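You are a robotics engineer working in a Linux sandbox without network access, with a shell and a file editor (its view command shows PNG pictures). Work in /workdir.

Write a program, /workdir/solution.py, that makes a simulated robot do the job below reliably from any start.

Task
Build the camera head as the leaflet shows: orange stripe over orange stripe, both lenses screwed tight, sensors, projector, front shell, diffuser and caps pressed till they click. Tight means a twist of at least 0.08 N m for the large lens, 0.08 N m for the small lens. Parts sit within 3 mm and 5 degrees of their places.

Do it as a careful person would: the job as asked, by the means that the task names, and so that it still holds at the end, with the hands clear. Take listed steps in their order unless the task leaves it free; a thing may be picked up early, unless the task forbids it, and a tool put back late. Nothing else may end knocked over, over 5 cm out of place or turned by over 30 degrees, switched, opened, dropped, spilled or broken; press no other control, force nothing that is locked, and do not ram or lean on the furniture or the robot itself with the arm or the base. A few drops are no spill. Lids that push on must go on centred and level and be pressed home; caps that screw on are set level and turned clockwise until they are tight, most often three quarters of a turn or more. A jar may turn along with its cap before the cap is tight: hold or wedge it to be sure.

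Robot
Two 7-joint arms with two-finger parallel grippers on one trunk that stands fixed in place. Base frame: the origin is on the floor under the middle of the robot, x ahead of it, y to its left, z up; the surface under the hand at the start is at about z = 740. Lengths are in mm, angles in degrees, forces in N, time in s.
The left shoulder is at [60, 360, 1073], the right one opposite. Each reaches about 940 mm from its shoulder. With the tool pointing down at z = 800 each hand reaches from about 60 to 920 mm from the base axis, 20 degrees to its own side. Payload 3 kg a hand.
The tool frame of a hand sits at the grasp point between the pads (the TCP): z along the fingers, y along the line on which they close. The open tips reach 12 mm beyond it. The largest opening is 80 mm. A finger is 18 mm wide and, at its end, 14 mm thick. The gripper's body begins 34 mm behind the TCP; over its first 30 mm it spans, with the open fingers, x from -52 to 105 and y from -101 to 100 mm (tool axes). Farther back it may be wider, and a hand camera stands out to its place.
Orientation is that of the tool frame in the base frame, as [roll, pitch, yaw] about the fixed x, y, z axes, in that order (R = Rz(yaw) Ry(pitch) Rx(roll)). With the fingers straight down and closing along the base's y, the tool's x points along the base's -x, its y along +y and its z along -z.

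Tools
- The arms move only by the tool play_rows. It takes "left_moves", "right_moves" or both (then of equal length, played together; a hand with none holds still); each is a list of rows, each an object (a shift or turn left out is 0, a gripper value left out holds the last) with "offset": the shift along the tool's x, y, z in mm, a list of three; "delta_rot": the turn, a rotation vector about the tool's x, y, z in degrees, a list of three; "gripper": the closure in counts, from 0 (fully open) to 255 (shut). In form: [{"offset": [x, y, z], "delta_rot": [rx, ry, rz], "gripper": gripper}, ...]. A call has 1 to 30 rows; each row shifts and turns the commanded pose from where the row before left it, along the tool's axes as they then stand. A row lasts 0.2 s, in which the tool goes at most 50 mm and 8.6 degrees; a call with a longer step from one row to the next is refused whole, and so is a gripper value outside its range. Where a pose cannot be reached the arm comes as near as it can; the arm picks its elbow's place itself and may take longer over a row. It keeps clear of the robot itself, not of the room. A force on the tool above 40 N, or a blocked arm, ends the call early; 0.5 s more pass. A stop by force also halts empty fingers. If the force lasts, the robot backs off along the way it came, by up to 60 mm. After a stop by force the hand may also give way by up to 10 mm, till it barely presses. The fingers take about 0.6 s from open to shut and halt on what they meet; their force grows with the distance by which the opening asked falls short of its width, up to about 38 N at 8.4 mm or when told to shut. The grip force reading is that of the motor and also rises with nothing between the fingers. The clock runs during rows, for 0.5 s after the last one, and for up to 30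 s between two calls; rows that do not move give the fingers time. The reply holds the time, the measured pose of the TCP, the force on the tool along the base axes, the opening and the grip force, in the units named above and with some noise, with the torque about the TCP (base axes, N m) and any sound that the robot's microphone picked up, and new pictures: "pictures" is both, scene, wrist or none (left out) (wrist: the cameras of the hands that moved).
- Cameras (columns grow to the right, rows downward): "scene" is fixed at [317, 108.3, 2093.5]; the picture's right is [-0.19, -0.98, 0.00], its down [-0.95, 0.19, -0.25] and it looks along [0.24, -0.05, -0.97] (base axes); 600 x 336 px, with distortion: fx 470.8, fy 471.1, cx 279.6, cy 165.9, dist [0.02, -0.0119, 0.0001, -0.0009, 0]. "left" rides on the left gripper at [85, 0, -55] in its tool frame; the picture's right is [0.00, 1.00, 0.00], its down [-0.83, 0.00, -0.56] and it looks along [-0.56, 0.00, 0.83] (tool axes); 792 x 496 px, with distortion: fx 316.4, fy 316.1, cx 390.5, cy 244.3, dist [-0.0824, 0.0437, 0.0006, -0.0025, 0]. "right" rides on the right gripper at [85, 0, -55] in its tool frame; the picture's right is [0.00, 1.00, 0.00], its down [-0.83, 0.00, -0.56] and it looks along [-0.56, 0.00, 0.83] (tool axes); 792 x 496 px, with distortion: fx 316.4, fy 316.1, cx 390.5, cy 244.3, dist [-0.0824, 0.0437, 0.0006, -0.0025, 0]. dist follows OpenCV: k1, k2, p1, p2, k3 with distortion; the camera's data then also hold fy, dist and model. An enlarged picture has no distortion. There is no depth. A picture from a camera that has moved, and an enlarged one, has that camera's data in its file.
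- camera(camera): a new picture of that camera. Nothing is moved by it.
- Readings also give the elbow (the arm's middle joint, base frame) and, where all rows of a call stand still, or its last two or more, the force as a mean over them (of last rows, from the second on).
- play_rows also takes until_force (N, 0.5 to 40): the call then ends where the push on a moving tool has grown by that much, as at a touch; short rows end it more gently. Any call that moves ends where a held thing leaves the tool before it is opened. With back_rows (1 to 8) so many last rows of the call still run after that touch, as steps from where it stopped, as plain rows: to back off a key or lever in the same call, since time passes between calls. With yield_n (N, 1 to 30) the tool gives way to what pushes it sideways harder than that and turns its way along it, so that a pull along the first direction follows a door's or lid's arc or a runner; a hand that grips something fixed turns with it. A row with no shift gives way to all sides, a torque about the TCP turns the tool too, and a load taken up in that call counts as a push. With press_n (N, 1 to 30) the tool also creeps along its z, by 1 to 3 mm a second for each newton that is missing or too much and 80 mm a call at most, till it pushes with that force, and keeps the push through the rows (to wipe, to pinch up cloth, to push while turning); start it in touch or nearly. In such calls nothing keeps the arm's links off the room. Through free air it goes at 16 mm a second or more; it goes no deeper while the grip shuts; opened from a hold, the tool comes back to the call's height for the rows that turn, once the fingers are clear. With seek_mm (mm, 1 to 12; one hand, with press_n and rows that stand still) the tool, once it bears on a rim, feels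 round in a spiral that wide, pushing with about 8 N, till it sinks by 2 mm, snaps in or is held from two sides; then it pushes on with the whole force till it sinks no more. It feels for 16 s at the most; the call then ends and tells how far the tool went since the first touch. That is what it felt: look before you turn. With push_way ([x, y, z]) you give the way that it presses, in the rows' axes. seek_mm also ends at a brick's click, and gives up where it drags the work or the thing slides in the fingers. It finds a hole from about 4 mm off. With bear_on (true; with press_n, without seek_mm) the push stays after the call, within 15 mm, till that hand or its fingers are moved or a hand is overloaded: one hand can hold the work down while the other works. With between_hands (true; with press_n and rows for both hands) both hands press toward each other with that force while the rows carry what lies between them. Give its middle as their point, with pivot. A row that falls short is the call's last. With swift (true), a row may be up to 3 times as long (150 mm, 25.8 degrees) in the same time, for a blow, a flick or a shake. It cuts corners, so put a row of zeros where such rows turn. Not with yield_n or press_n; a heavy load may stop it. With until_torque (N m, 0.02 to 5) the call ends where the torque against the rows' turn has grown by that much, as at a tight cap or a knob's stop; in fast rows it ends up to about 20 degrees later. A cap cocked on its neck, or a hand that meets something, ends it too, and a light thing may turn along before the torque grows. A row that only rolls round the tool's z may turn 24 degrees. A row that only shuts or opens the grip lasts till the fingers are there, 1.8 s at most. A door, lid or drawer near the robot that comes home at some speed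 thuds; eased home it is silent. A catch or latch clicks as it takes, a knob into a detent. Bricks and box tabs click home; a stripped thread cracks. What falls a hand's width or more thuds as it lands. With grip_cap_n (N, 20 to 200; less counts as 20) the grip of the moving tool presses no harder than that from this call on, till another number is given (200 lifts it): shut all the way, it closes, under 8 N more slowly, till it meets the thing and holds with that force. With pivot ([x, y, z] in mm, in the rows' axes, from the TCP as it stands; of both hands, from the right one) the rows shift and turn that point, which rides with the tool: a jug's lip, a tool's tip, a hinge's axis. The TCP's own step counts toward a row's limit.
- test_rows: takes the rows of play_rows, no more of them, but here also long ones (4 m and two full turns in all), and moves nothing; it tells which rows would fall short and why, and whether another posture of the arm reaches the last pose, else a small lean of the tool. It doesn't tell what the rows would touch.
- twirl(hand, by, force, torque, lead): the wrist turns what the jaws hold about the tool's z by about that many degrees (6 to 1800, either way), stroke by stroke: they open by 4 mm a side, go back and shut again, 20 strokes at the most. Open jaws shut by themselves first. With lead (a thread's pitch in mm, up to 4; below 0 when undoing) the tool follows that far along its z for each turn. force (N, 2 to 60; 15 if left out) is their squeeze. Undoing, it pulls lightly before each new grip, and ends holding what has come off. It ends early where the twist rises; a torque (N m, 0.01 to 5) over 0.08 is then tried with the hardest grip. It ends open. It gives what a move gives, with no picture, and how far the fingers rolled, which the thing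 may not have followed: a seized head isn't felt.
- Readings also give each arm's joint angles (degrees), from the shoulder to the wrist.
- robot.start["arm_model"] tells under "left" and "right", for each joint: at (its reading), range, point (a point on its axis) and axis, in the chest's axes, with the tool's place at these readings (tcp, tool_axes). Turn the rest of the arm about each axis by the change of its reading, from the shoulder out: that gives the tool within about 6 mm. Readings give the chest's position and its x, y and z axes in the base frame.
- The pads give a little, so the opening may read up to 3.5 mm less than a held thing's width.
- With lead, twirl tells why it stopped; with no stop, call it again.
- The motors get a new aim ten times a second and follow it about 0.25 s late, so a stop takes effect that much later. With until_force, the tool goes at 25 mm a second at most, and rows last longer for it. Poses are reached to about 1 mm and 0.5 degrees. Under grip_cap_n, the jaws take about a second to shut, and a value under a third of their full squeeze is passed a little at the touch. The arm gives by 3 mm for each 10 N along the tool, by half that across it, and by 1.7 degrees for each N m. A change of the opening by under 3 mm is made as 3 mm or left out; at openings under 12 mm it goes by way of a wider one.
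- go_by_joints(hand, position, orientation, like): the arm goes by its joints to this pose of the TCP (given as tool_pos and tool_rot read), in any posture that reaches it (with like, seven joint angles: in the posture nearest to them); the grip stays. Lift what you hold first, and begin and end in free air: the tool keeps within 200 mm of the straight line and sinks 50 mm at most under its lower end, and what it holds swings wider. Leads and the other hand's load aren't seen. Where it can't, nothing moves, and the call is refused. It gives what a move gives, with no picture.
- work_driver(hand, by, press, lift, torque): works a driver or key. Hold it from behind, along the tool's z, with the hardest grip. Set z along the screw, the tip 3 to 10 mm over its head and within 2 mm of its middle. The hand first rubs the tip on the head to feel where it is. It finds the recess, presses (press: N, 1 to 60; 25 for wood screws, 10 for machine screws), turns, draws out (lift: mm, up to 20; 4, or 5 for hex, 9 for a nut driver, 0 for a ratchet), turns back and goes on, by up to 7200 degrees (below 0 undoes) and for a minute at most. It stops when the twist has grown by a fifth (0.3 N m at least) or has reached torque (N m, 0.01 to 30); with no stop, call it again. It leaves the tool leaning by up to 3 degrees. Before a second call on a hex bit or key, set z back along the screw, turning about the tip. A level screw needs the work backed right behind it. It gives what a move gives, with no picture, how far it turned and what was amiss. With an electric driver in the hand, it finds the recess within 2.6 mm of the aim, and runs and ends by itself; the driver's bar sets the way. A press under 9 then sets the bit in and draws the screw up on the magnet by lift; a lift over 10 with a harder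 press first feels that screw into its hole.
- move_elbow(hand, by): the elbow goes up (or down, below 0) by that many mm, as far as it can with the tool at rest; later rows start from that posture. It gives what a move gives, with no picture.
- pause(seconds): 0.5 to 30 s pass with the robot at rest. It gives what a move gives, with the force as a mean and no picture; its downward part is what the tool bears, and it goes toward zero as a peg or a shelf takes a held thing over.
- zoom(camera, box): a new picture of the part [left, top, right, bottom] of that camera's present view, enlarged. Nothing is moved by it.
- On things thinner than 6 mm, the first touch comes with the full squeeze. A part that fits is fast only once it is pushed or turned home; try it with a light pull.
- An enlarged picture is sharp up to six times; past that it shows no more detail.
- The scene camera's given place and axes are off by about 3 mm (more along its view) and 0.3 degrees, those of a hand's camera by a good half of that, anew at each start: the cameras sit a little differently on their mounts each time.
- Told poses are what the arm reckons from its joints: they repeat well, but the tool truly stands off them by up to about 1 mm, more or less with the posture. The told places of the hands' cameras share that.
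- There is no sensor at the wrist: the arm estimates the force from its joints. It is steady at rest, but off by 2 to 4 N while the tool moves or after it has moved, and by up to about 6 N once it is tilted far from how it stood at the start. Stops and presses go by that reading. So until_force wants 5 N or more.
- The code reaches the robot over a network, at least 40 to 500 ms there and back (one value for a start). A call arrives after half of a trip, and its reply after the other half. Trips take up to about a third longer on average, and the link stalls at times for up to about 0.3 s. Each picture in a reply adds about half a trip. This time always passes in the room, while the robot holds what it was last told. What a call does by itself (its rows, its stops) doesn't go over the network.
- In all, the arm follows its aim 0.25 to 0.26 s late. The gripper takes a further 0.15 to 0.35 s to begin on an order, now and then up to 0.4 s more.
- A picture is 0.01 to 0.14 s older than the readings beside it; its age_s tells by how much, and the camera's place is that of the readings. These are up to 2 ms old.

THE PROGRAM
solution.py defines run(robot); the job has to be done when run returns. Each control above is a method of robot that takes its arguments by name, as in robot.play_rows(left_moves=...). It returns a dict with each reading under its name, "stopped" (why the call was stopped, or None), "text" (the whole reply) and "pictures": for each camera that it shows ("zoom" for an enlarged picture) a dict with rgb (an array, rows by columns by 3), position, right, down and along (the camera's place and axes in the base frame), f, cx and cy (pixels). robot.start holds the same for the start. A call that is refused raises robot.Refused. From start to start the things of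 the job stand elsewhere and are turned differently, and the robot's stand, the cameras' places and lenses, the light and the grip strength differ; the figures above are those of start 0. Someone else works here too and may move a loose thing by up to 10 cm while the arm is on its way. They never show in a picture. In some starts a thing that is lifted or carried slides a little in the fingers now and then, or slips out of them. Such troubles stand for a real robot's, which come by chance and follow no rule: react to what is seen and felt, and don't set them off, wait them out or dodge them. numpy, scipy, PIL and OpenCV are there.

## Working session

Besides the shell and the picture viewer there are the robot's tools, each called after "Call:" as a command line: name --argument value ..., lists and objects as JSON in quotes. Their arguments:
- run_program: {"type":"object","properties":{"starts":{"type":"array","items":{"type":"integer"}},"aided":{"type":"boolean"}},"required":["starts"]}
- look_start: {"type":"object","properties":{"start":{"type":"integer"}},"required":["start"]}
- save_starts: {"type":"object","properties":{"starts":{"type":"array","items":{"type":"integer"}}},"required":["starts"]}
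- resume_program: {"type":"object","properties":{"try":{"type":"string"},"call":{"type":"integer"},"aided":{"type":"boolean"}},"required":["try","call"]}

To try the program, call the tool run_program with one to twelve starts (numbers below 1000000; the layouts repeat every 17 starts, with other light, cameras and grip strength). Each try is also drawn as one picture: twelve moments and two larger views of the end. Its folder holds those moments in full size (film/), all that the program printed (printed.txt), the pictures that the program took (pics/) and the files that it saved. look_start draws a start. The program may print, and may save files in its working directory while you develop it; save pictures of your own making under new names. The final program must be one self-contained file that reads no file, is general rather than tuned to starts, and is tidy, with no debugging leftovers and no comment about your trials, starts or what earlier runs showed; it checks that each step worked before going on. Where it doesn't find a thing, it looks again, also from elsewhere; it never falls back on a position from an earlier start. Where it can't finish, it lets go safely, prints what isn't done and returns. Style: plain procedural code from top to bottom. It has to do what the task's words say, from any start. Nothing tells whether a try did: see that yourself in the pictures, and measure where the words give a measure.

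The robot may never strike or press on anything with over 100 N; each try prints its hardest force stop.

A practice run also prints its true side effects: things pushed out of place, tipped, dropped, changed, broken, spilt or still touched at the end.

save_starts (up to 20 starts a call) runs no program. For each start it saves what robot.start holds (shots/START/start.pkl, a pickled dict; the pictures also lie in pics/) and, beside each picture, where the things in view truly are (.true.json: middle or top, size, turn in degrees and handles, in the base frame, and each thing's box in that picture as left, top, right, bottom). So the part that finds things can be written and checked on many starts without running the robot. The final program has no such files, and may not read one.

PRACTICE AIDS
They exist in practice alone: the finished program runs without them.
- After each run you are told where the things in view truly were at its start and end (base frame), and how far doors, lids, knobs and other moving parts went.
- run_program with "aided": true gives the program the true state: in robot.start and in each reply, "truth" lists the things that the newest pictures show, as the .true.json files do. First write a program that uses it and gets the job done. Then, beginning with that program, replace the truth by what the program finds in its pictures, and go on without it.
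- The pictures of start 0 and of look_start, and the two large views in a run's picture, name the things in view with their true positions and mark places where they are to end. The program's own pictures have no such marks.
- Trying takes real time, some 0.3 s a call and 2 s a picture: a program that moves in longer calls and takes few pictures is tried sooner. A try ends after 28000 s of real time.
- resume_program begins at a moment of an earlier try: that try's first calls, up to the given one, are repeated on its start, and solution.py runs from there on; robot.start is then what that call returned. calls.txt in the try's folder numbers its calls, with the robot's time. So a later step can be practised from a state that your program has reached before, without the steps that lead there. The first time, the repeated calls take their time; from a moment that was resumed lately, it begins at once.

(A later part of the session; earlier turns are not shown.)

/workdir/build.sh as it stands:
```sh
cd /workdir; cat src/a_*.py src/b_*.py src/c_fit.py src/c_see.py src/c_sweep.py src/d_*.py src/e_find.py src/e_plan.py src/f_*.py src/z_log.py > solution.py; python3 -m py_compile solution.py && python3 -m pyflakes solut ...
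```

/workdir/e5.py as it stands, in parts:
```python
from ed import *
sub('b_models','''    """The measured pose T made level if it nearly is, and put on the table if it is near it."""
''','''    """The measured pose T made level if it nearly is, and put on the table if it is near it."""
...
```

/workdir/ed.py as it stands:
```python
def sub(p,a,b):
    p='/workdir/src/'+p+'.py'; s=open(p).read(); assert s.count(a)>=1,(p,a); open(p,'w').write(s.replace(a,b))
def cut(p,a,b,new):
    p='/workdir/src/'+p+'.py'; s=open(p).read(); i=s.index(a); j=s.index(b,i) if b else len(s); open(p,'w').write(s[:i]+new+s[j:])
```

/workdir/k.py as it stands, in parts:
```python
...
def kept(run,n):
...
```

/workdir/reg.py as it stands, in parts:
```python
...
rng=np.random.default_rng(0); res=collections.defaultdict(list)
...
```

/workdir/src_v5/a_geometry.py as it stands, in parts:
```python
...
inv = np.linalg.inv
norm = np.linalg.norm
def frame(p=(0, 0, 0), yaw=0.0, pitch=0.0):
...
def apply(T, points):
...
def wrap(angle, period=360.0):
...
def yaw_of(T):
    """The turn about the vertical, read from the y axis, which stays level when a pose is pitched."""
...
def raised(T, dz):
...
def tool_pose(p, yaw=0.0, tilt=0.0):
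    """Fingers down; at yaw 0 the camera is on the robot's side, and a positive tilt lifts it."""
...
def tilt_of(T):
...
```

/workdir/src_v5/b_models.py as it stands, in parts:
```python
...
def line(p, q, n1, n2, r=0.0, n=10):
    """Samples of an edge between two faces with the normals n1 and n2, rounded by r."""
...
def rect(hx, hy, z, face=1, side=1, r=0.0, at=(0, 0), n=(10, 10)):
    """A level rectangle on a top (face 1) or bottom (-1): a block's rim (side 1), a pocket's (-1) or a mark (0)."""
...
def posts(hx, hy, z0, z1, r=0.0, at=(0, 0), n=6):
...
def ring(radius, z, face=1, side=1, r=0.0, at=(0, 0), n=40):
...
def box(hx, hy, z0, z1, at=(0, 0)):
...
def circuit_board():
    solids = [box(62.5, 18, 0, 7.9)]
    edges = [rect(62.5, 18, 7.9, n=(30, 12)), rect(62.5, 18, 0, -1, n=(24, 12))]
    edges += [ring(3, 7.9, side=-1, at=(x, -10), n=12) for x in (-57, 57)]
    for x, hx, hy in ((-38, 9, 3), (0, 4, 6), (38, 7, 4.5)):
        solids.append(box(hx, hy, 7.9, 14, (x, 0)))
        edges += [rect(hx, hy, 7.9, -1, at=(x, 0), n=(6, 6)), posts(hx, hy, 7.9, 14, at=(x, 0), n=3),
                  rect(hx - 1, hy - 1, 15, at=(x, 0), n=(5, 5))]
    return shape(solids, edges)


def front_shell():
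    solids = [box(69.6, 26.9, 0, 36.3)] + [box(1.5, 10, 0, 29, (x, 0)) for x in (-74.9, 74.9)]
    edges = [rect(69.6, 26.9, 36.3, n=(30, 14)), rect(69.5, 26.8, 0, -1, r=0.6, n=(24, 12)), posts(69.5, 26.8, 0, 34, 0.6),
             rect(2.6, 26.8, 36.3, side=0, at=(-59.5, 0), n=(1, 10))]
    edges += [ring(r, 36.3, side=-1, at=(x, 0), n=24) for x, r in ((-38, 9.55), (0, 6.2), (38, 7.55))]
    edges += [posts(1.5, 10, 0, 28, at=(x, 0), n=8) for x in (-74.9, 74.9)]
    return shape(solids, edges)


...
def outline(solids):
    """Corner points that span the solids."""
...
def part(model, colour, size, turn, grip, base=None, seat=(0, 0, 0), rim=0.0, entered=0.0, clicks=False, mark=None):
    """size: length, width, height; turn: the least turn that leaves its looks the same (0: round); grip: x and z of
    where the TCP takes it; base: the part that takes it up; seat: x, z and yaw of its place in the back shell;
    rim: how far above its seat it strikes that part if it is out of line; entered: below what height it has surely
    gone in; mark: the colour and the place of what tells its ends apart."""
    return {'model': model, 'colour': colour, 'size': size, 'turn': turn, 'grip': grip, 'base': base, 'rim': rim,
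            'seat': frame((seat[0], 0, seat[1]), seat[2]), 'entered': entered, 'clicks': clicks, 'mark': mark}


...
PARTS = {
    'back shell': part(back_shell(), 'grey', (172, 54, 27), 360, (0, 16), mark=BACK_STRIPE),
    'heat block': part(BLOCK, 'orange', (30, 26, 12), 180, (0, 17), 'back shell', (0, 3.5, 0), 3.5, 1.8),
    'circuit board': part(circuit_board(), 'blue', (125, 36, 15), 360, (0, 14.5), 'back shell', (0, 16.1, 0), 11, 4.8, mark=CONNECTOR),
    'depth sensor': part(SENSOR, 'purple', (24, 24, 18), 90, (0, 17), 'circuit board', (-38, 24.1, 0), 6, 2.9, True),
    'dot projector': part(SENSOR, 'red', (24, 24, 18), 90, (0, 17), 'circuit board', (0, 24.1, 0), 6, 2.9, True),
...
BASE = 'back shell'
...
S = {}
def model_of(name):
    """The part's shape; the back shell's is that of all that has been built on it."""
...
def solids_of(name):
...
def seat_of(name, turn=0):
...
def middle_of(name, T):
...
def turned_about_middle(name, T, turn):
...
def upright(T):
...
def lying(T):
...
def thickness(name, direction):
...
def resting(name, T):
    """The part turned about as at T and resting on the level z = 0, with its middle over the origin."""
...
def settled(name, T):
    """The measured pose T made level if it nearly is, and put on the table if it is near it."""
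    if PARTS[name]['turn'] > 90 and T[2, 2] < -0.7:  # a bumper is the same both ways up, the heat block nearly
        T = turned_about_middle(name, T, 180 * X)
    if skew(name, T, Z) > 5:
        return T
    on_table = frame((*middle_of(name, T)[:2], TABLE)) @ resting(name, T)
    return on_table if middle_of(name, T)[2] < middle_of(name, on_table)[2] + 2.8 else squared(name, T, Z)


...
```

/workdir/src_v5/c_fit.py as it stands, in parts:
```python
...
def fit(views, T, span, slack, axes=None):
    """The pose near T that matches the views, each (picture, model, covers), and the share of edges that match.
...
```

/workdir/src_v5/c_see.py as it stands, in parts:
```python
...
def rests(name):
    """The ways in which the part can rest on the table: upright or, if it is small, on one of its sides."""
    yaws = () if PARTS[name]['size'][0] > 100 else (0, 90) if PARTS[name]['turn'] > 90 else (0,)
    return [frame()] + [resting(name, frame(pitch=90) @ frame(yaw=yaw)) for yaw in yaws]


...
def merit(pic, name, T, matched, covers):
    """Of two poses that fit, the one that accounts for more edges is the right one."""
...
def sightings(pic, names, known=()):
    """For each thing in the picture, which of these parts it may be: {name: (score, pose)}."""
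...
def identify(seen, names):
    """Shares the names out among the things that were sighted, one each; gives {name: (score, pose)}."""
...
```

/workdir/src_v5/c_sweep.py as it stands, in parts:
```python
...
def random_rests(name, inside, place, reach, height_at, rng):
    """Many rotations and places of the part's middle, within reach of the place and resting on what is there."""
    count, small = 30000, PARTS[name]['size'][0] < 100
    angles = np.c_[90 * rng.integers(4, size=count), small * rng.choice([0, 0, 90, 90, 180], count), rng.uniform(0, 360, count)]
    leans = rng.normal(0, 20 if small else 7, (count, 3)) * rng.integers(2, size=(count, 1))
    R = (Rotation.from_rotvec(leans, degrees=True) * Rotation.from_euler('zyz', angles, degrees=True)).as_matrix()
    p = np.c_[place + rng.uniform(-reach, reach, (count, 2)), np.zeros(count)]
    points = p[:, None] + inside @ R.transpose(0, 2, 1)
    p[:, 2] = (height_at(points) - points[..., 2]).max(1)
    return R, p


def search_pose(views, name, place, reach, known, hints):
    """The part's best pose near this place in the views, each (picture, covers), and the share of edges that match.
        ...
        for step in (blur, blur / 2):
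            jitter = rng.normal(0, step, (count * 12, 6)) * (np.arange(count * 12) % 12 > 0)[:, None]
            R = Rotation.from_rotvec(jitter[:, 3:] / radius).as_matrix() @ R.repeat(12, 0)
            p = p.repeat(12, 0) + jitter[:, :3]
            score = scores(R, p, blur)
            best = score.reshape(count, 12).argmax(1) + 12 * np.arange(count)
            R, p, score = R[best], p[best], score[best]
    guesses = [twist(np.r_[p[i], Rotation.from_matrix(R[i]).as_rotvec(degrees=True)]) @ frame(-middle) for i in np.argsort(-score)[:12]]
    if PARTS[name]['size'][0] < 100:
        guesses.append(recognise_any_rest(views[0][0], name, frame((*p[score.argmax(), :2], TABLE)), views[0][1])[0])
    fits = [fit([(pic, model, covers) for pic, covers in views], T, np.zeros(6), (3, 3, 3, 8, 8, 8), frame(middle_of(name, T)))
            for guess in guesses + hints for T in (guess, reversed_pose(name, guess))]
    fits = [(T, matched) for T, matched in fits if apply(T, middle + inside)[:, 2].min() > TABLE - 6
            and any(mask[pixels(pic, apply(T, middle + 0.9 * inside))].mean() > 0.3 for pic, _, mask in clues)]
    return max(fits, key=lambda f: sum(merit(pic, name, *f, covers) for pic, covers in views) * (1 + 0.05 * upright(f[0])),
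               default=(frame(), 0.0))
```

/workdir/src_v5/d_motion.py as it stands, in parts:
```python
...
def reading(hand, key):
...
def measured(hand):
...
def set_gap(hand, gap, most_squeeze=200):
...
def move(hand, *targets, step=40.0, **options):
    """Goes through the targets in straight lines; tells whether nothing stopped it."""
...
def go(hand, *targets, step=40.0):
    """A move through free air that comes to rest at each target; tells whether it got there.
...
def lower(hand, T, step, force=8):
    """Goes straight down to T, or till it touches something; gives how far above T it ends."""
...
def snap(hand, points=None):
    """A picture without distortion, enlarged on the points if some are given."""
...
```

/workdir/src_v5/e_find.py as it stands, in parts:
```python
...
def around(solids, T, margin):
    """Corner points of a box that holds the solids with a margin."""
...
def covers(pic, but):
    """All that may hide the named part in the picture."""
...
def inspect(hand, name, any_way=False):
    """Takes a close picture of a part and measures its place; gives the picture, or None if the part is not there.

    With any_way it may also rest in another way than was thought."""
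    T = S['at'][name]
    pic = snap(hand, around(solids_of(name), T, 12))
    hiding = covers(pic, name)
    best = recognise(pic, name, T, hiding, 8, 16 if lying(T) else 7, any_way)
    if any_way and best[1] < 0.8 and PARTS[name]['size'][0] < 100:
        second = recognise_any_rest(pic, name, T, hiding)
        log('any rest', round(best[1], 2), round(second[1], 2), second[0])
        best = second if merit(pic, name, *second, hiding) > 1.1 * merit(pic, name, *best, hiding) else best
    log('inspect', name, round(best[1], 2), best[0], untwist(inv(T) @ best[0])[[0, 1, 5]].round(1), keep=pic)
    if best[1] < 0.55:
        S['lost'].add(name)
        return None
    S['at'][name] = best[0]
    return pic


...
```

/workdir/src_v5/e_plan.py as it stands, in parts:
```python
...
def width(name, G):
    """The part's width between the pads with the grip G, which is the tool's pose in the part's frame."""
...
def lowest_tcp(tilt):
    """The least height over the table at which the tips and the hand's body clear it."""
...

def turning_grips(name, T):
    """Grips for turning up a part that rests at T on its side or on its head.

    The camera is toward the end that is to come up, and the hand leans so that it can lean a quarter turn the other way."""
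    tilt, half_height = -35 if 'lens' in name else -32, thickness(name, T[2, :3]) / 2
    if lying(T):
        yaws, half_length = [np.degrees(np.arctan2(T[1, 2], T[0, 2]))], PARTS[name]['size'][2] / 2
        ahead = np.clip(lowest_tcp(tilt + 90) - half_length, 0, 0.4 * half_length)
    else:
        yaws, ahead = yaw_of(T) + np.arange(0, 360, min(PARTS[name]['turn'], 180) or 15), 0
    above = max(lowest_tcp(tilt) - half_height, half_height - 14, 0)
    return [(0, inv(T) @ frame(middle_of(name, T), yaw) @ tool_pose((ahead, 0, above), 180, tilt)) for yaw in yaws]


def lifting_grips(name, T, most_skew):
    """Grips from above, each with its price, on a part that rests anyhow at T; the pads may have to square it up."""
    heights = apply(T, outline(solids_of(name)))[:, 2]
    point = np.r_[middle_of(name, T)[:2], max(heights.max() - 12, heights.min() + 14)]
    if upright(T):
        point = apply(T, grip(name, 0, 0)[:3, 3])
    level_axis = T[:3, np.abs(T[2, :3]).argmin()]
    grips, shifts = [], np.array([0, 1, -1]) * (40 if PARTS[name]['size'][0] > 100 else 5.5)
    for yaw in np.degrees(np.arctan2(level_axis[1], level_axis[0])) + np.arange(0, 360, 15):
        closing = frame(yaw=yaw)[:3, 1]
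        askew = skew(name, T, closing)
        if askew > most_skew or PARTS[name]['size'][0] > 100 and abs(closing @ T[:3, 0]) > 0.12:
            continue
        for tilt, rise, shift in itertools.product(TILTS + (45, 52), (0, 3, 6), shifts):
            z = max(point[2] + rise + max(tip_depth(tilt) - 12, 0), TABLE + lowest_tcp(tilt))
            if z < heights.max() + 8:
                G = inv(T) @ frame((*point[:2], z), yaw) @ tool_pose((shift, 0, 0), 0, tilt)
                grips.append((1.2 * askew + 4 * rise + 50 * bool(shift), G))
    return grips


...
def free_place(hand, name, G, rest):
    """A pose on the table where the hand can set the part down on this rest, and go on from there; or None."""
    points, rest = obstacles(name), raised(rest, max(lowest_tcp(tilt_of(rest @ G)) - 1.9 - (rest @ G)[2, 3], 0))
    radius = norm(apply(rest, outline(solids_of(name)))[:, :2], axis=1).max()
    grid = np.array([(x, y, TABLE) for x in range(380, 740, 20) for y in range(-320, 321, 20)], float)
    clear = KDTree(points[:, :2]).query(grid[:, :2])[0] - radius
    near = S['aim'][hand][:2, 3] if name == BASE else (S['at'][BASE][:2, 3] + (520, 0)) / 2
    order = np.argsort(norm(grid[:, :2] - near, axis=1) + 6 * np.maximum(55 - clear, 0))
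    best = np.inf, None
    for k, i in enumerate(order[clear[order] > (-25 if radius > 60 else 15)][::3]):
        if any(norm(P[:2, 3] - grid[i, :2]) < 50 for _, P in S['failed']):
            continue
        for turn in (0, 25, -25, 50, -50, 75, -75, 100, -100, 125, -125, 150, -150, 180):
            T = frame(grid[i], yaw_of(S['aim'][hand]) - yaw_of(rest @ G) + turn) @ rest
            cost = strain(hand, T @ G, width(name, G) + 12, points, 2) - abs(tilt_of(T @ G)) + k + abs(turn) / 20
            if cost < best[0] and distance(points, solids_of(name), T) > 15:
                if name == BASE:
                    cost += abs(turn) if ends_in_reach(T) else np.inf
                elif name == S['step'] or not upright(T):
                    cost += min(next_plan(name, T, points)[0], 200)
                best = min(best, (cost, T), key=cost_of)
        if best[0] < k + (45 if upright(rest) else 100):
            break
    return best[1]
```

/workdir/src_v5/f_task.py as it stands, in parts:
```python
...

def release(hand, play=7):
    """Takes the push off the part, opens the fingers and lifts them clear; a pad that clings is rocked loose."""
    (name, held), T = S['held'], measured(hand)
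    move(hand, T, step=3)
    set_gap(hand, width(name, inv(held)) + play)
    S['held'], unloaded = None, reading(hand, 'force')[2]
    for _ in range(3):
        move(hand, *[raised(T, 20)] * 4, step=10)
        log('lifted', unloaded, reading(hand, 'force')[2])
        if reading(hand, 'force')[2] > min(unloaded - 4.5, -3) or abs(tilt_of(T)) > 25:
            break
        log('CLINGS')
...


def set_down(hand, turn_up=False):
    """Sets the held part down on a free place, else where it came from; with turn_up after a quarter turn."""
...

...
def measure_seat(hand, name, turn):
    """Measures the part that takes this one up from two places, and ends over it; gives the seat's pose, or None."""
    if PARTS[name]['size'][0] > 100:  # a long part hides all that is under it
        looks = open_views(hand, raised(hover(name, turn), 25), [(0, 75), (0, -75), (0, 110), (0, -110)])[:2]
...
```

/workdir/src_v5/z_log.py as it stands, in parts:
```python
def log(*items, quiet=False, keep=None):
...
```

View /workdir/pics/a.png

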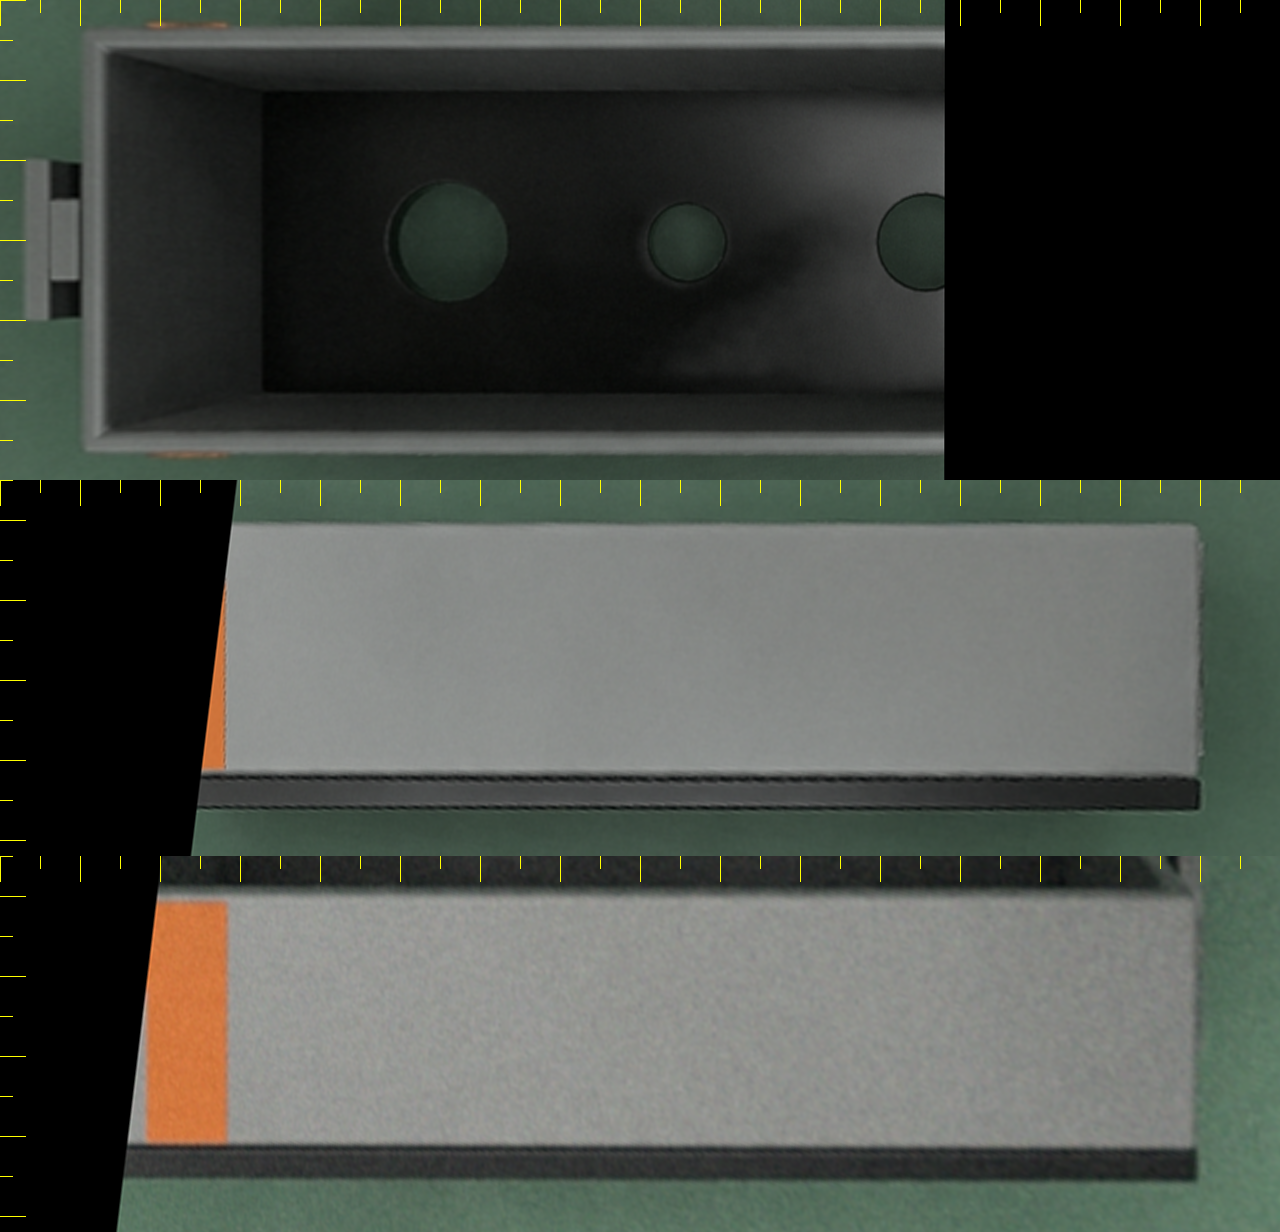

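```bash
cd /workdir && cat > e6.py <<'E'
from ed import *
sub('b_models',"""    edges += [posts(1.5, 10, 0, 28, at=(x, 0), n=8) for x in (-74.9, 74.9)]
""","""    edges.append(rect(66.6, 23.9, 0, -1, -1, n=(24, 12)))
    for s in (-1, 1):
        edges += [posts(1.5, 10, 0, 28, at=(s * 74.9, 0), n=8), rect(1.5, 10, 0, -1, at=(s * 74.9, 0), n=(1, 5)),
                  line((-69, s * 26.8, 31.8), (69, s * 26.8, 31.8), s * Y, s * Y, n=16)]
""")
sub('b_models',"""    edges += [ring(3, 7.9, side=-1, at=(x, -10), n=12) for x in (-57, 57)]
""","""    edges += [ring(3, z, face, -1, at=(x, -10), n=12) for x in (-57, 57) for z, face in ((7.9, 1), (0, -1))]
""")
sub('b_models',"""            'seat': frame((seat[0], 0, seat[1]), seat[2]), 'entered': entered, 'clicks': clicks, 'mark': mark}""",
"""            'seat': frame((seat[0], 0, seat[1]), seat[2]), 'entered': entered, 'clicks': clicks, 'mark': mark,
            'long': size[0] > 100}""")
sub('b_models',"""    if PARTS[name]['turn'] > 90 and T[2, 2] < -0.7:  # a bumper is the same both ways up, the heat block nearly
""","""    if T[2, 2] < -0.7 and ('bumper' in name or name == 'heat block'):  # these are the same both ways up
""")
sub('c_see','''    """The ways in which the part can rest on the table: upright or, if it is small, on one of its sides."""
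    yaws = () if PARTS[name]['size'][0] > 100 else (0, 90) if PARTS[name]['turn'] > 90 else (0,)
    return [frame()] + [resting(name, frame(pitch=90) @ frame(yaw=yaw)) for yaw in yaws]
''','''    """The ways to rest on the table that give the part different outlines; the back shell is looked for upright."""
    turns = [(90, 0), (90, 90), (180, 0)][:0 if name == BASE else 1 + (PARTS[name]['turn'] > 90) + PARTS[name]['long']]
    return [frame()] + [resting(name, frame(pitch=pitch) @ frame(yaw=yaw)) for pitch, yaw in turns]
''')
sub('c_sweep',"""    count, small = 30000, PARTS[name]['size'][0] < 100
    angles = np.c_[90 * rng.integers(4, size=count), small * rng.choice([0, 0, 90, 90, 180], count), rng.uniform(0, 360, count)]
    leans = rng.normal(0, 20 if small else 7, (count, 3)) * rng.integers(2, size=(count, 1))
""","""    count, lean = (70000, 7) if PARTS[name]['long'] else (30000, 20)
    angles = np.c_[90 * rng.integers(4, size=count), rng.choice([0, 0, 90, 90, 180], count), rng.uniform(0, 360, count)]
    leans = rng.normal(0, lean, (count, 3)) * rng.integers(2, size=(count, 1))
""")
sub('c_sweep',"""    if PARTS[name]['size'][0] < 100:
        guesses.append(""","""    if PARTS[name]['long']:
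        guesses += [turned_about_middle(name, T, 180 * X) for T in guesses[:4]]
    else:
        guesses.append(""")
sub('e_find',"    if any_way and best[1] < 0.8 and PARTS[name]['size'][0] < 100:","    if any_way and best[1] < 0.8 and name != BASE:")
cut('e_plan','def turning_grips','def lifting_grips','''def flat_on_table(name, T):
    """Whether it is a long part that is neither upright nor stands on its end."""
    return PARTS[name]['long'] and not upright(T) and abs(T[2, 0]) < 0.7


def turning_grips(name, T):
    """Grips for a quarter turn of a part that is not upright at T; a long part goes by way of standing on its end.

    The camera is toward the end that is to come up, and the hand leans so that it can lean a quarter turn the other way."""
    tilt, half_height = -35 if 'lens' in name else -32, thickness(name, T[2, :3]) / 2
    headings, ahead, depth = np.degrees(np.arctan2(T[1], T[0])), 0, 14
    if flat_on_table(name, T):
        yaws, depth = headings[0] + (0, 180), 2  # the pads have to meet the shell's open rim
    elif lying(T):
        yaws, half_length = [headings[2]], PARTS[name]['size'][2] / 2
        ahead = np.clip(lowest_tcp(tilt + 90) - half_length, 0, 0.4 * half_length)
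    else:
        yaws = yaw_of(T) + np.arange(0, 360, PARTS[name]['turn'] or 15)
    above = max(lowest_tcp(tilt) - half_height, half_height - depth, 0)
    return [(0, inv(T) @ frame(middle_of(name, T), yaw) @ tool_pose((ahead, 0, above), 180, tilt)) for yaw in yaws]


'''.replace("headings[0] + (0, 180)","[headings[0], headings[0] + 180]"))
sub('e_plan',"max(heights.max() - 12, heights.min() + 14)]","max(heights.max() - (2 if flat_on_table(name, T) else 12), heights.min() + 14)]")
sub('e_plan',"""    grips, shifts = [], np.array([0, 1, -1]) * (40 if PARTS[name]['size'][0] > 100 else 5.5)
""","""    grips, shifts = [], np.array([0, 1, -1]) * (40 if PARTS[name]['long'] and abs(T[2, 0]) < 0.7 else 5.5)
""")
sub('e_plan',"askew > most_skew or PARTS[name]['size'][0] > 100 and","askew > most_skew or PARTS[name]['long'] and")
sub('e_plan',"    radius = norm(apply(rest, outline(solids_of(name)))[:, :2], axis=1).max()\n","    radius = max(PARTS[name]['size']) / 2 + 3\n")
sub('f_task',"    if PARTS[name]['size'][0] > 100:  # a long part hides","    if PARTS[name]['long']:  # a long part hides")
cut('f_task','def release','def set_down','''def clings(hand, name, held, play, left_at):
    """Whether the camera sees that the part has come along with one of the opened fingers."""
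    pic = snap(hand, around(solids_of(name), measured(hand) @ held, 20))
    poses = [left_at] + [pic['tool'] @ frame((0, side * play / 2, 0)) @ held for side in (-1, 1)]
    stays, *comes = [fit([(pic, model_of(name), [pic['fingers']])], T, (2, 2, 2, 0, 0, 0), (2,) * 6, pic['tool'])[1] for T in poses]
    log('clings?', round(stays, 2), np.round(comes, 2), keep=pic)
    return max(comes) > max(stays, 0.6)


def release(hand, play=7):
    """Takes the push off the part, opens the fingers and draws them clear; a pad that clings is rocked loose."""
    (name, held), T = S['held'], measured(hand)
    away = -T[:3, 2] if tilt_of(T) > 45 else Z
    move(hand, T, step=3)
    set_gap(hand, width(name, inv(held)) + play)
    S['held'], unloaded = None, reading(hand, 'force')[2]
    for rock in (8, -8, 14, -14):
        move(hand, *[frame(20 * away) @ T] * 4, step=10)
        log('lifted', unloaded, reading(hand, 'force')[2])
        pulls = reading(hand, 'force')[2] < min(unloaded - 4.5, -3) and abs(tilt_of(T)) < 25
        if not pulls and not (PARTS[name]['long'] and clings(hand, name, held, play, T @ held)):
            break
        log('CLINGS')
        lower(hand, T, 5, 12)
        move(hand, T @ frame(pitch=rock), T, until_force=20)
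    go(hand, frame(65 * away) @ T, step=20)


''')
E
PYTHONPATH=/workdir python3 e6.py && sh build.sh && grep -n "size'\]\[0\]" src/*.py; cat sw.py; cat sw2.py | head -40; cat st.py; cat reg.py | head -50
```

```text
import sys,re,time
args=sys.argv[1:]
sys.argv=['x']; __name__='lib'
exec(open('/workdir/k.py').read())
CASES=[('1003','front shell',(719,29,772)),('1028','diffuser',(627,-13,749)),('1001','heat block',(586,-29,752)),('1004','circuit board',(558,23,767)),('1026','circuit board',(626,-80,747)),('1034','depth sensor',(703,-39,749)),('1063','first bumper',(634,-82,812)),('1002','second bumper',(663,-14,812)),('1051','large cap',(818,48,746)),('167','first bumper',(648,-45,812))]
ims=[]
for r,name,c in CASES:
    if args and r not in args: continue
    r='038_start'+r; c=np.array(c,float)
    L=open(f'runs/{r}/log.txt').read().split('\n')
    i=max(k for k,l in enumerate(L) if 'INJECT' in l or 'DROPPED' in l or 'NOT HOME' in l)
    pics=[]
    for l in L[i:]:
        m=re.search(r'(look|on assembly) .*#(\d+)',l)
        if not m or len(pics)>12: continue
        pic=kept(r,int(m[2])); d=unit(c-pic['T'][:3,3]); uv=project(pic,c[None])[0]; h,w=pic['rgb'].shape[:2]
        if hidden(c[None],pic['T'][:3,3],*pic['fingers'],15)[0] or not (40<uv[0]<w-40 and 30<uv[1]<h-30): continue
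        if all(norm(pic['T'][:3,3]-q['T'][:3,3])>40 for _,q in pics): pics.append((d[2],pic))
    pics=[p for _,p in sorted(pics,key=lambda t:t[0])[:3]]
    S['lost']={name}; S['held']=None
    views=[(p,covers(p,name)) for p in pics]
    t=time.time()
    T,m=search_pose(views,name,c[:2]+(30,-25),95,views[0][1][1:],[])
    print(r,name,len(pics),round(m,2),(middle_of(name,T)-c).round(1),round(yaw_of(T)),round(lean_of(T)),round(time.time()-t,1),'s')
    pic=pics[0]; uv=project(pic,c[None])[0]; k=2.2/(pic['f']/norm(c-pic['T'][:3,3]))
    im=overlay(pic,model_of(name),T,views[0][1],sc=2,gain=1.3); E=(edge_distances(pic).min(0)==0)
    M=np.array([[-k/2,0,150+k*uv[0]],[0,-k/2,150+k*uv[1]]])
    ims.append(np.vstack([cv2.warpAffine(a,M,(300,300)) for a in (im,cv2.resize(np.dstack([E*np.uint8(255)]*3),None,fx=2,fy=2))]))
while len(ims)%5: ims.append(ims[0]*0)
Image.fromarray(np.vstack([np.hstack(ims[i:i+5]) for i in range(0,len(ims),5)])).save('pics/a.png')
import sys,re,time,glob
args=sys.argv[1:]
sys.argv=['x']; __name__='lib'
exec(open('/workdir/k.py').read())
for f in sorted(glob.glob('runs/04[25]_*/log.txt')):
    r=f.split('/')[1]; L=open(f).read().split('\n'); groups={}
    for i,l in enumerate(L):
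        m=re.match(r'(\d+) close ([a-z ]+) (\S+) \[(.*?)\] (.*) #(\d+)',l)
        if m and m[2] in args: groups.setdefault((m[1],m[2],m[3],m[4],m[5]),[]).append((i,int(m[6])))
    for (t,name,m,c,pose),g in groups.items():
        c=np.array(c.split(),float)
        if c[0]<1: continue
        nxt=[l for l in L[g[-1][0]:] if ' inspect '+name in l][:1]
        pics=[kept(r,n) for _,n in g]; S['lost']={name}; S['held']=None
        views=[(p,covers(p,name)) for p in pics]; t0=time.time()
        zoomed=pics[0]['f']>900
        T,mm=search_pose(views,name,c[:2],10 if zoomed else 60,views[0][1][1:],[])
        print(r[4:],t,'zoom' if zoomed else 'wide',m,pose,'=>',round(mm,2),middle_of(name,T).round(),round(lean_of(T)),'|',nxt and nxt[0].split(name)[1].split('[')[0],round(time.time()-t0))
import sys,glob,re
sys.argv=['x']; __name__='lib'
exec(open('/workdir/k.py').read())
rows=[]
for f in sorted(glob.glob('runs/04[25]_*/log.txt')):
    for l in open(f):
        m=re.match(r'\d+ seated ([a-z ]+) (\S+) (\S+) #(\d+)',l)
        if m: rows.append((f.split('/')[1],m[1],float(m[2]),float(m[3]),m[4]))
def measure(pic,name,rise,xy):
    hiding=covers(pic,BASE)+[(solids_of(name),seat_of(name))]
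    seat=fit_level([(pic,hiding)],model_of(BASE),S['at'][BASE],2.5,1.5,rise)[0]@PARTS[name]['seat']
    fits=[fit([(pic,model_of(name),covers(pic,name))],raised(seat,z),(0,0,3.5,0,0,0),(xy,xy,9,0.1,0.1,0.1)) for z in np.arange(0,min(PARTS[name]['rim']+3,12),5)]
    T,m=max(fits,key=lambda f:f[1]); return (T-seat)[2,3],m
out={}
for run,name,m,z,n in rows:
    pic=kept(run,n); S['held']=None
    r=[measure(pic,name,*v) for v in ((0.002,0.3),(1.5,0.3),(1.5,0.7))]
    out.setdefault(name.split()[-1],[]).append([x for p in r for x in p])
    if any(abs(p[0])>1.3 or p[1]<0.65 for p in r): print(run,name,n,m,z,np.round(r,2).tolist())
for k,v in out.items(): v=np.array(v); print(k,len(v),np.median(v,0).round(2),np.percentile(np.abs(v[:,::2]),90,axis=0).round(2))
# regression of inspect on logged pictures
import sys,re,glob,pickle,collections
argv=sys.argv; sys.argv=['x']; __name__='lib'
exec(open('/workdir/k.py').read()); from zt import zooms
rng=np.random.default_rng(0); res=collections.defaultdict(list)
for d in sorted(glob.glob('runs/025_*'))[int(argv[1])::2]:
    run=d[5:]; Z_=zooms(run); cal={}
    L=open(d+'/log.txt').read().split('\n'); last=-99
    for l in L:
        m=re.match(r'(\d+) =====',l)
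        if m:
            st=pickle.load(open(f'{d}/state_{max(int(f.split("_")[-1][:-4]) for f in glob.glob(d+"/state_*") if int(f.split("_")[-1][:-4])<=int(m[1]))}.pkl','rb')); S.update(st)
        m=re.match(r'(\d+) inspect (\w+ ?[a-z]*) ([\d.]+) \((\S+) (\S+) (\S+) y(\S+?)( lean90)?\)',l)
        if not m or 'at' not in S or float(m[3])<0.6 or m[8] or float(m[6])>741: continue
        name=m[2]
        if len(res[name])>(40 if name==BASE else 12) and rng.random()<.8: continue
        t,f=min(Z_,key=lambda p:abs(p[0]-float(m[1])+.2)); pic=load(f[:-4])
        pic['tool']=pic['T']@inv(MOUNT); pic['fingers']=(hand_solids(60),pic['tool'])
        T=frame([float(m[k]) for k in (4,5,6)],float(m[7])); S['held']=None
        cov=[pic['fingers']]
        if name==BASE: cov.append((np.array([box(20,25,-12,40)]),pic['tool']))
        pic['T']=max((pic['tool']@S['mount'][h] for h in HANDS),key=lambda C:recognise(dict(pic,T=C),name,T,cov,0,0,False)[1])
        a,ma=recognise(pic,name,T,cov,2,1,False)
        b,mb=recognise(pic,name,a@frame((*rng.uniform(-6,6,2),0),rng.uniform(-5,5)*(PARTS[name]['turn']>0)),cov,8,7,False)
        c,mc=recognise(pic,name,a@frame((*(unit(rng.normal(size=2))*22),0)),cov,8,7,False)
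        if ma<float(argv[2]) and name!=BASE: Image.fromarray(cv2.resize(overlay(pic,model_of(name),a,cov,sc=1,gain=1.3)[::-1,::-1],(330,207))).save(f'/tmp/low_{ma:.2f}_{run}_{m[1]}.png')
        res[name].append((float(m[3]),ma,norm((a-b)[:2,3]),mc if norm((a-c)[:2,3])>3 else 0))
pickle.dump(dict(res),open(f'/tmp/reg{argv[1]}.pkl','wb'))
```

```bash
cd /workdir && pkill -f ps.py; grep -c OK ps1.txt; grep -v " OK " ps1.txt; grep "NOPLACE\|DRAG\|seat" ps1.txt; cat > sw3.py <<'E'
import sys,re,time,glob
args=sys.argv[1:]
sys.argv=['x']; __name__='lib'
exec(open('/workdir/k.py').read())
for f in sorted(glob.glob(f'runs/{args[0]}_*/log.txt')):
    r=f.split('/')[1]; L=open(f).read().split('\n'); groups={}
    for i,l in enumerate(L):
        m=re.match(r'(\d+) close ([a-z ]+) (\S+) \[(.*?)\] (.*) #(\d+)',l)
        if m and m[2] in args: groups.setdefault((m[1],m[2],m[3],m[4],m[5]),[]).append((i,int(m[6])))
    for (t,name,m,c,pose),g in list(groups.items())[:4]:
        c=np.array(c.split(),float)
        if c[0]<1: continue
        pics=[kept(r,n) for _,n in g]; S['lost']={name}; S['held']=None
        views=[(p,covers(p,name)) for p in pics]; t0=time.time()
        wide=pics[0]['f']<520
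        T,mm=search_pose(views,name,c[:2]+(wide*25),95 if wide else 10,views[0][1][1:],[])
        print(r[4:],t,name[:5],round(pics[0]['f']),m,c.round(),pose.split()[-1],'=>',round(mm,2),middle_of(name,T).round(),T[2,:3].round(1),round(time.time()-t0),flush=True)
E
(OMP_NUM_THREADS=1 python3 sw3.py '04[56]' 'front shell' 'circuit board' > o1.txt &  OMP_NUM_THREADS=1 python3 sw3.py '042' 'front shell' 'circuit board' > o2.txt; wait); cat o1.txt o2.txt
```

```text
92
start174 118 circu 454 0.73 [ 626. -168.  766.] lean7) => 0.73 [ 626. -168.  766.] [0.  0.1 1. ] 12
start174 135 circu 688 0.87 [ 625. -168.  766.] lean8) => 0.87 [ 625. -168.  766.] [-0.   0.1  1. ] 13
start174 171 circu 452 0.78 [ 623. -167.  766.] lean9) => 0.78 [ 623. -167.  766.] [-0.   0.2  1. ] 12
start174 188 circu 696 0.88 [ 623. -167.  766.] lean10) => 0.88 [ 623. -167.  766.] [-0.   0.2  1. ] 11
start177 112 circu 449 0.87 [527. 174. 747.] y24.2) => 0.88 [527. 174. 747.] [ 0. -0.  1.] 11
start177 130 circu 455 0.92 [527. 174. 748.] y24.1) => 0.92 [527. 174. 748.] [-0.  0.  1.] 11
start182 149 circu 450 0.81 [517.  12. 748.] lean4) => 0.8 [517.  12. 748.] [ 0. -0.  1.] 10
start182 165 circu 464 0.86 [517.  12. 748.] y-162.7) => 0.88 [517.  12. 748.] [ 0. -0.  1.] 11
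start184 434 front 456 0.29 [ 423. -191.  767.] lean14) => 0.79 [ 420. -188.  766.] [-0. -1.  0.] 11
start184 525 front 445 0.36 [ 419. -180.  772.] lean5) => 0.89 [ 420. -187.  767.] [-0.  1.  0.] 12
start184 545 front 445 0.41 [642. -14. 772.] lean3) => 0.5 [646. -33. 782.] [-0.  1. -0.] 11
start184 577 front 456 0.41 [ 419. -179.  775.] y7.2) => 0.9 [ 420. -187.  767.] [0. 1. 0.] 11
start186 486 front 444 0.72 [ 573. -229.  757.] y-127.4) => 0.96 [ 573. -229.  758.] [-0. -0. -1.] 11
start186 502 front 393 0.67 [ 573. -229.  757.] y-127.5) => 0.97 [ 573. -229.  758.] [-0.  0. -1.] 12
start186 525 front 444 0.65 [ 573. -228.  757.] y52.3) => 0.96 [ 573. -229.  758.] [-0.  0. -1.] 10
start186 542 front 393 0.66 [ 573. -229.  757.] y-127.5) => 0.96 [ 573. -229.  758.] [ 0. -0. -1.] 11
start1002 589 front 473 0.9 [686.  22. 758.] y-177.9) => 0.89 [686.  22. 758.] [-0.  0.  1.] 13
start1002 639 front 473 0.95 [686.  22. 758.] y-178.0) => 0.93 [686.  22. 758.] [-0.  0.  1.] 13
start1002 663 front 398 0.91 [686.  22. 757.] y-177.8) => 0.9 [686.  22. 757.] [-0.  0.  1.] 12
start1002 708 front 465 0.88 [680.  69. 758.] y172.8) => 0.89 [680.  69. 758.] [0. 0. 1.] 12
start1003 415 front 501 0.55 [716.  34. 781.] lean10) => 0.56 [719.  35. 780.] [ 0.  -0.1  1. ] 11
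start1003 439 front 368 0.69 [719.  37. 776.] lean6) => 0.59 [720.  39. 777.] [-0. -0.  1.] 11
start1004 161 circu 447 0.77 [335. 313. 749.] y-94.3) => 0.84 [335. 313. 748.] [-0. -0.  1.] 9
start1004 178 circu 723 0.87 [335. 313. 748.] y-94.3) => 0.88 [335. 313. 748.] [-0. -0.  1.] 11
start1004 268 circu 446 0.47 [607.  89. 762.] lean20) => 0.45 [590.  79. 772.] [0.1 1.  0.3] 11
start1004 343 circu 472 0.53 [608.  90. 761.] lean20) => 0.47 [609.  81. 767.] [ 0.  -1.  -0.1] 11
start1005 349 front 454 0.49 [691. -41. 781.] y85.8) => 0.56 [692. -40. 779.] [-0. -0.  1.] 12
start1005 461 front 470 0.71 [693. -40. 778.] y86.0) => 0.71 [693. -39. 779.] [ 0. -0.  1.] 11
start1005 478 front 508 0.94 [693. -39. 777.] lean3) => 0.59 [693. -39. 779.] [ 0. -0.  1.] 12
start1026 126 circu 455 0.77 [617. -79. 748.] y-92.9) => 0.77 [617. -79. 748.] [ 0. -0.  1.] 11
start1026 143 circu 745 0.94 [617. -79. 748.] y-92.9) => 0.94 [617. -79. 748.] [0. 0. 1.] 10
start1026 178 circu 455 0.81 [563. -79. 748.] y-89.9) => 0.84 [564. -79. 748.] [ 0. -0.  1.] 10
start1026 195 circu 759 0.93 [564. -79. 748.] y-89.7) => 0.93 [564. -79. 748.] [-0. -0.  1.] 9
start1061 128 circu 447 0.71 [484. 260. 749.] y28.2) => 0.72 [484. 260. 748.] [-0. -0.  1.] 10
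start1061 147 circu 456 0.8 [483. 260. 748.] y27.9) => 0.79 [483. 260. 747.] [-0.  0.  1.] 10
```

```bash
cd /workdir && cat > g2.py <<'E'
import sys,re,time,glob
args=sys.argv[1:]
sys.argv=['x']; __name__='lib'
exec(open('/workdir/k.py').read())
name='front shell'
for r,ns,c,hint in (('046_start184',(56,57,58),(450,-150),None),('046_start184',(72,73,74),(420,-187),None),('042_start1005',None,(693,-39),478),('042_start1003',None,(719,37),439)):
    if ns is None: ns=[int(m) for m in re.findall(rf'^{hint} close .*#(\d+)',open(f'runs/{r}/log.txt').read(),re.M)]
    pics=[kept(r,n) for n in ns]; S['lost']={name}; S['held']=None
    views=[(p,covers(p,name)) for p in pics]
    hints=[seat_of(name)] if not hint else [raised(seat_of(name),8)]
    T,mm=search_pose(views,name,np.array(c,float),10 if hint else 95,views[0][1][1:],hints)
    print(r,round(mm,2),middle_of(name,T).round(),T[:3,2].round(1),T[:3,0].round(1))
    for turn in (0*X,180*X,180*Y,180*Z):
        P=turned_about_middle(name,T,turn)
        f=fit([(p,model_of(name),cv) for p,cv in views],P,np.zeros(6),(3,3,3,8,8,8),frame(middle_of(name,P)))
        print('   ',turn,round(f[1],2),round(sum(merit(p,name,*f,cv) for p,cv in views),1))
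E
cat > sv.py <<'E'
import sys,re,time,glob
args=sys.argv[1:]
sys.argv=['x']; __name__='lib'
exec(open('/workdir/k.py').read())
for f in sorted(glob.glob(f'runs/{args[0]}_*/log.txt'))[int(args[1])::int(args[2])]:
    r=f.split('/')[1]; L=open(f).read().split('=====')[0]; t0=time.time()
    pics=[kept(r,n) for n in re.findall(r' look .*#(\d+)',L)]
    S['fitted']=[BASE]; names=list(PARTS); seen=[m for p in pics for m in sightings(p,names,[(np.array([box(1,1,0,1)]),frame())][:0])]
    found=identify(seen,names); out=[]
    for m in re.finditer(r'found ([a-z ]+) (\S+) \((\S+) (\S+) (\S+) y(\S+?)[ )]',L):
        n=m[1]; s,T=found.get(n,(0,frame()))
        d=norm(T[:3,3]-[float(m[k]) for k in (3,4,5)])
        if PARTS[n]['long'] or d>2 and 'bumper' not in n: out.append(f"{n[:5]} {m[2]}>{s:.2f} d{d:.1f} y{wrap(yaw_of(T)-float(m[6])):.0f} up{T[2,2]:.0f}")
    print(r,round(time.time()-t0),out,flush=True)
E
(OMP_NUM_THREADS=1 python3 g2.py > o1.txt; OMP_NUM_THREADS=1 python3 sv.py '04[56]' 0 2 >> o1.txt) & OMP_NUM_THREADS=1 python3 sv.py '04[56]' 1 2 > o2.txt; wait; cat o1.txt o2.txt
```

```text
046_start184 0.81 [ 421. -188.  766.] [ 0.1 -1.   0. ] [1.  0.1 0. ]
    [0. 0. 0.] 0.81 17.1
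    [180.   0.   0.] 0.56 12.1
    [  0. 180.   0.] 0.56 12.3
    [  0.   0. 180.] 0.81 17.0
046_start184 0.9 [ 420. -187.  767.] [ 0.1 -1.   0. ] [1.  0.1 0. ]
    [0. 0. 0.] 0.9 20.9
    [180.   0.   0.] 0.64 14.8
    [  0. 180.   0.] 0.63 14.9
    [  0.   0. 180.] 0.85 19.9
042_start1005 0.62 [693. -39. 779.] [-0. -0.  1.] [0.1 1.  0. ]
    [0. 0. 0.] 0.9 23.6
    [180.   0.   0.] 0.48 12.2
    [  0. 180.   0.] 0.48 12.3
    [  0.   0. 180.] 0.63 16.4
042_start1003 0.67 [720.  37. 776.] [-0.   0.1  1. ] [ 1.  -0.1  0. ]
    [0. 0. 0.] 0.91 23.2
    [180.   0.   0.] 0.55 13.0
    [  0. 180.   0.] 0.55 13.1
    [  0.   0. 180.] 0.67 16.8
045_start170 5 ['back  0.9>0.90 d0.0 y0 up1', 'circu 0.87>0.88 d0.0 y-0 up1', 'front 0.94>0.93 d0.0 y0 up1']
045_start172 3 ['back  0.87>0.87 d0.0 y-0 up1', 'circu 0.86>0.85 d0.0 y0 up1', 'front 0.7>0.71 d0.1 y0 up1']
045_start174 3 ['circu 0.84>0.84 d0.0 y-0 up1', 'front 0.78>0.77 d0.0 y0 up1', 'back  0.84>0.84 d0.1 y0 up1']
045_start176 3 ['circu 0.91>0.91 d0.0 y-0 up1', 'back  0.89>0.89 d0.0 y-0 up1', 'front 0.95>0.94 d0.1 y-0 up1']
045_start178 3 ['back  0.85>0.84 d0.0 y-0 up1', 'circu 0.83>0.82 d0.0 y0 up1', 'front 0.87>0.85 d0.0 y-0 up1']
045_start180 3 ['back  0.85>0.85 d0.1 y-0 up1', 'circu 0.79>0.79 d0.0 y0 up1', 'front 0.79>0.80 d0.2 y0 up1']
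046_start182 4 ['circu 0.78>0.78 d0.0 y-0 up1', 'back  0.94>0.94 d0.0 y-0 up1', 'front 0.82>0.81 d0.2 y-0 up1']
046_start184 3 ['back  0.89>0.88 d0.0 y-0 up1', 'circu 0.82>0.82 d0.1 y0 up1', 'front 0.8>0.78 d0.2 y-0 up1']
046_start186 4 ['back  0.89>0.89 d0.0 y-0 up1', 'circu 0.87>0.87 d0.1 y-0 up1', 'small 0.66>0.66 d4.5 y0 up1', 'front 0.94>0.93 d0.1 y0 up1']
046_start188 4 ['large 0.8>0.00 d1040.2 y0 up1', 'back  0.84>0.84 d0.1 y-0 up1', 'circu 0.87>0.87 d0.0 y0 up1', 'small 0.67>0.43 d2.9 y-0 up1', 'front 0.85>0.85 d0.0 y0 up1']
046_start190 4 ['circu 0.89>0.88 d0.1 y0 up1', 'back  0.83>0.83 d0.0 y0 up1', 'front 0.89>0.87 d0.0 y-0 up1']
046_start192 4 ['circu 0.83>0.83 d1.8 y-0 up1', 'front 0.95>0.95 d0.1 y-0 up1', 'back  0.87>0.87 d0.0 y0 up1']
045_start171 4 ['back  0.85>0.85 d0.0 y-0 up1', 'circu 0.89>0.89 d0.0 y-0 up1', 'front 0.91>0.90 d0.0 y0 up1']
045_start173 4 ['circu 0.9>0.90 d0.0 y-0 up1', 'back  0.92>0.92 d0.1 y0 up1', 'front 0.86>0.85 d0.1 y0 up1']
045_start175 4 ['circu 0.85>0.86 d0.1 y-0 up1', 'front 0.94>0.94 d0.1 y0 up1', 'back  0.88>0.88 d0.1 y-0 up1']
045_start177 4 ['circu 0.88>0.89 d0.0 y-0 up1', 'front 0.93>0.93 d0.0 y0 up1', 'back  0.84>0.84 d0.0 y0 up1']
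045_start179 4 ['large 0.75>0.00 d1042.4 y0 up1', 'circu 0.8>0.80 d0.0 y0 up1', 'back  0.83>0.83 d0.0 y-0 up1', 'front 0.85>0.84 d0.3 y0 up1']
045_start181 4 ['circu 0.84>0.88 d3.5 y-0 up1', 'back  0.93>0.93 d0.0 y-0 up1', 'front 0.85>0.84 d0.2 y-0 up1']
046_start183 3 ['circu 0.91>0.91 d0.1 y-0 up1', 'back  0.81>0.82 d0.0 y-0 up1', 'front 0.77>0.78 d0.1 y0 up1']
046_start185 4 ['circu 0.78>0.77 d0.1 y0 up1', 'heat  0.78>0.80 d2.6 y1 up1', 'back  0.87>0.87 d0.1 y-0 up1', 'front 0.94>0.95 d0.0 y0 up1']
046_start187 4 ['back  0.85>0.85 d0.0 y0 up1', 'circu 0.88>0.88 d0.0 y-0 up1', 'front 0.9>0.90 d0.1 y0 up1']
046_start189 3 ['back  0.86>0.86 d0.1 y0 up1', 'circu 0.83>0.84 d0.1 y-0 up1', 'front 0.69>0.73 d0.3 y-0 up1']
046_start191 3 ['circu 0.85>0.85 d0.0 y0 up1', 'front 0.94>0.93 d0.0 y0 up1', 'back  0.88>0.88 d0.0 y0 up1']
046_start193 4 ['back  0.86>0.86 d0.5 y-0 up1', 'circu 0.88>0.90 d0.0 y0 up1', 'front 0.94>0.93 d0.0 y0 up1']
```

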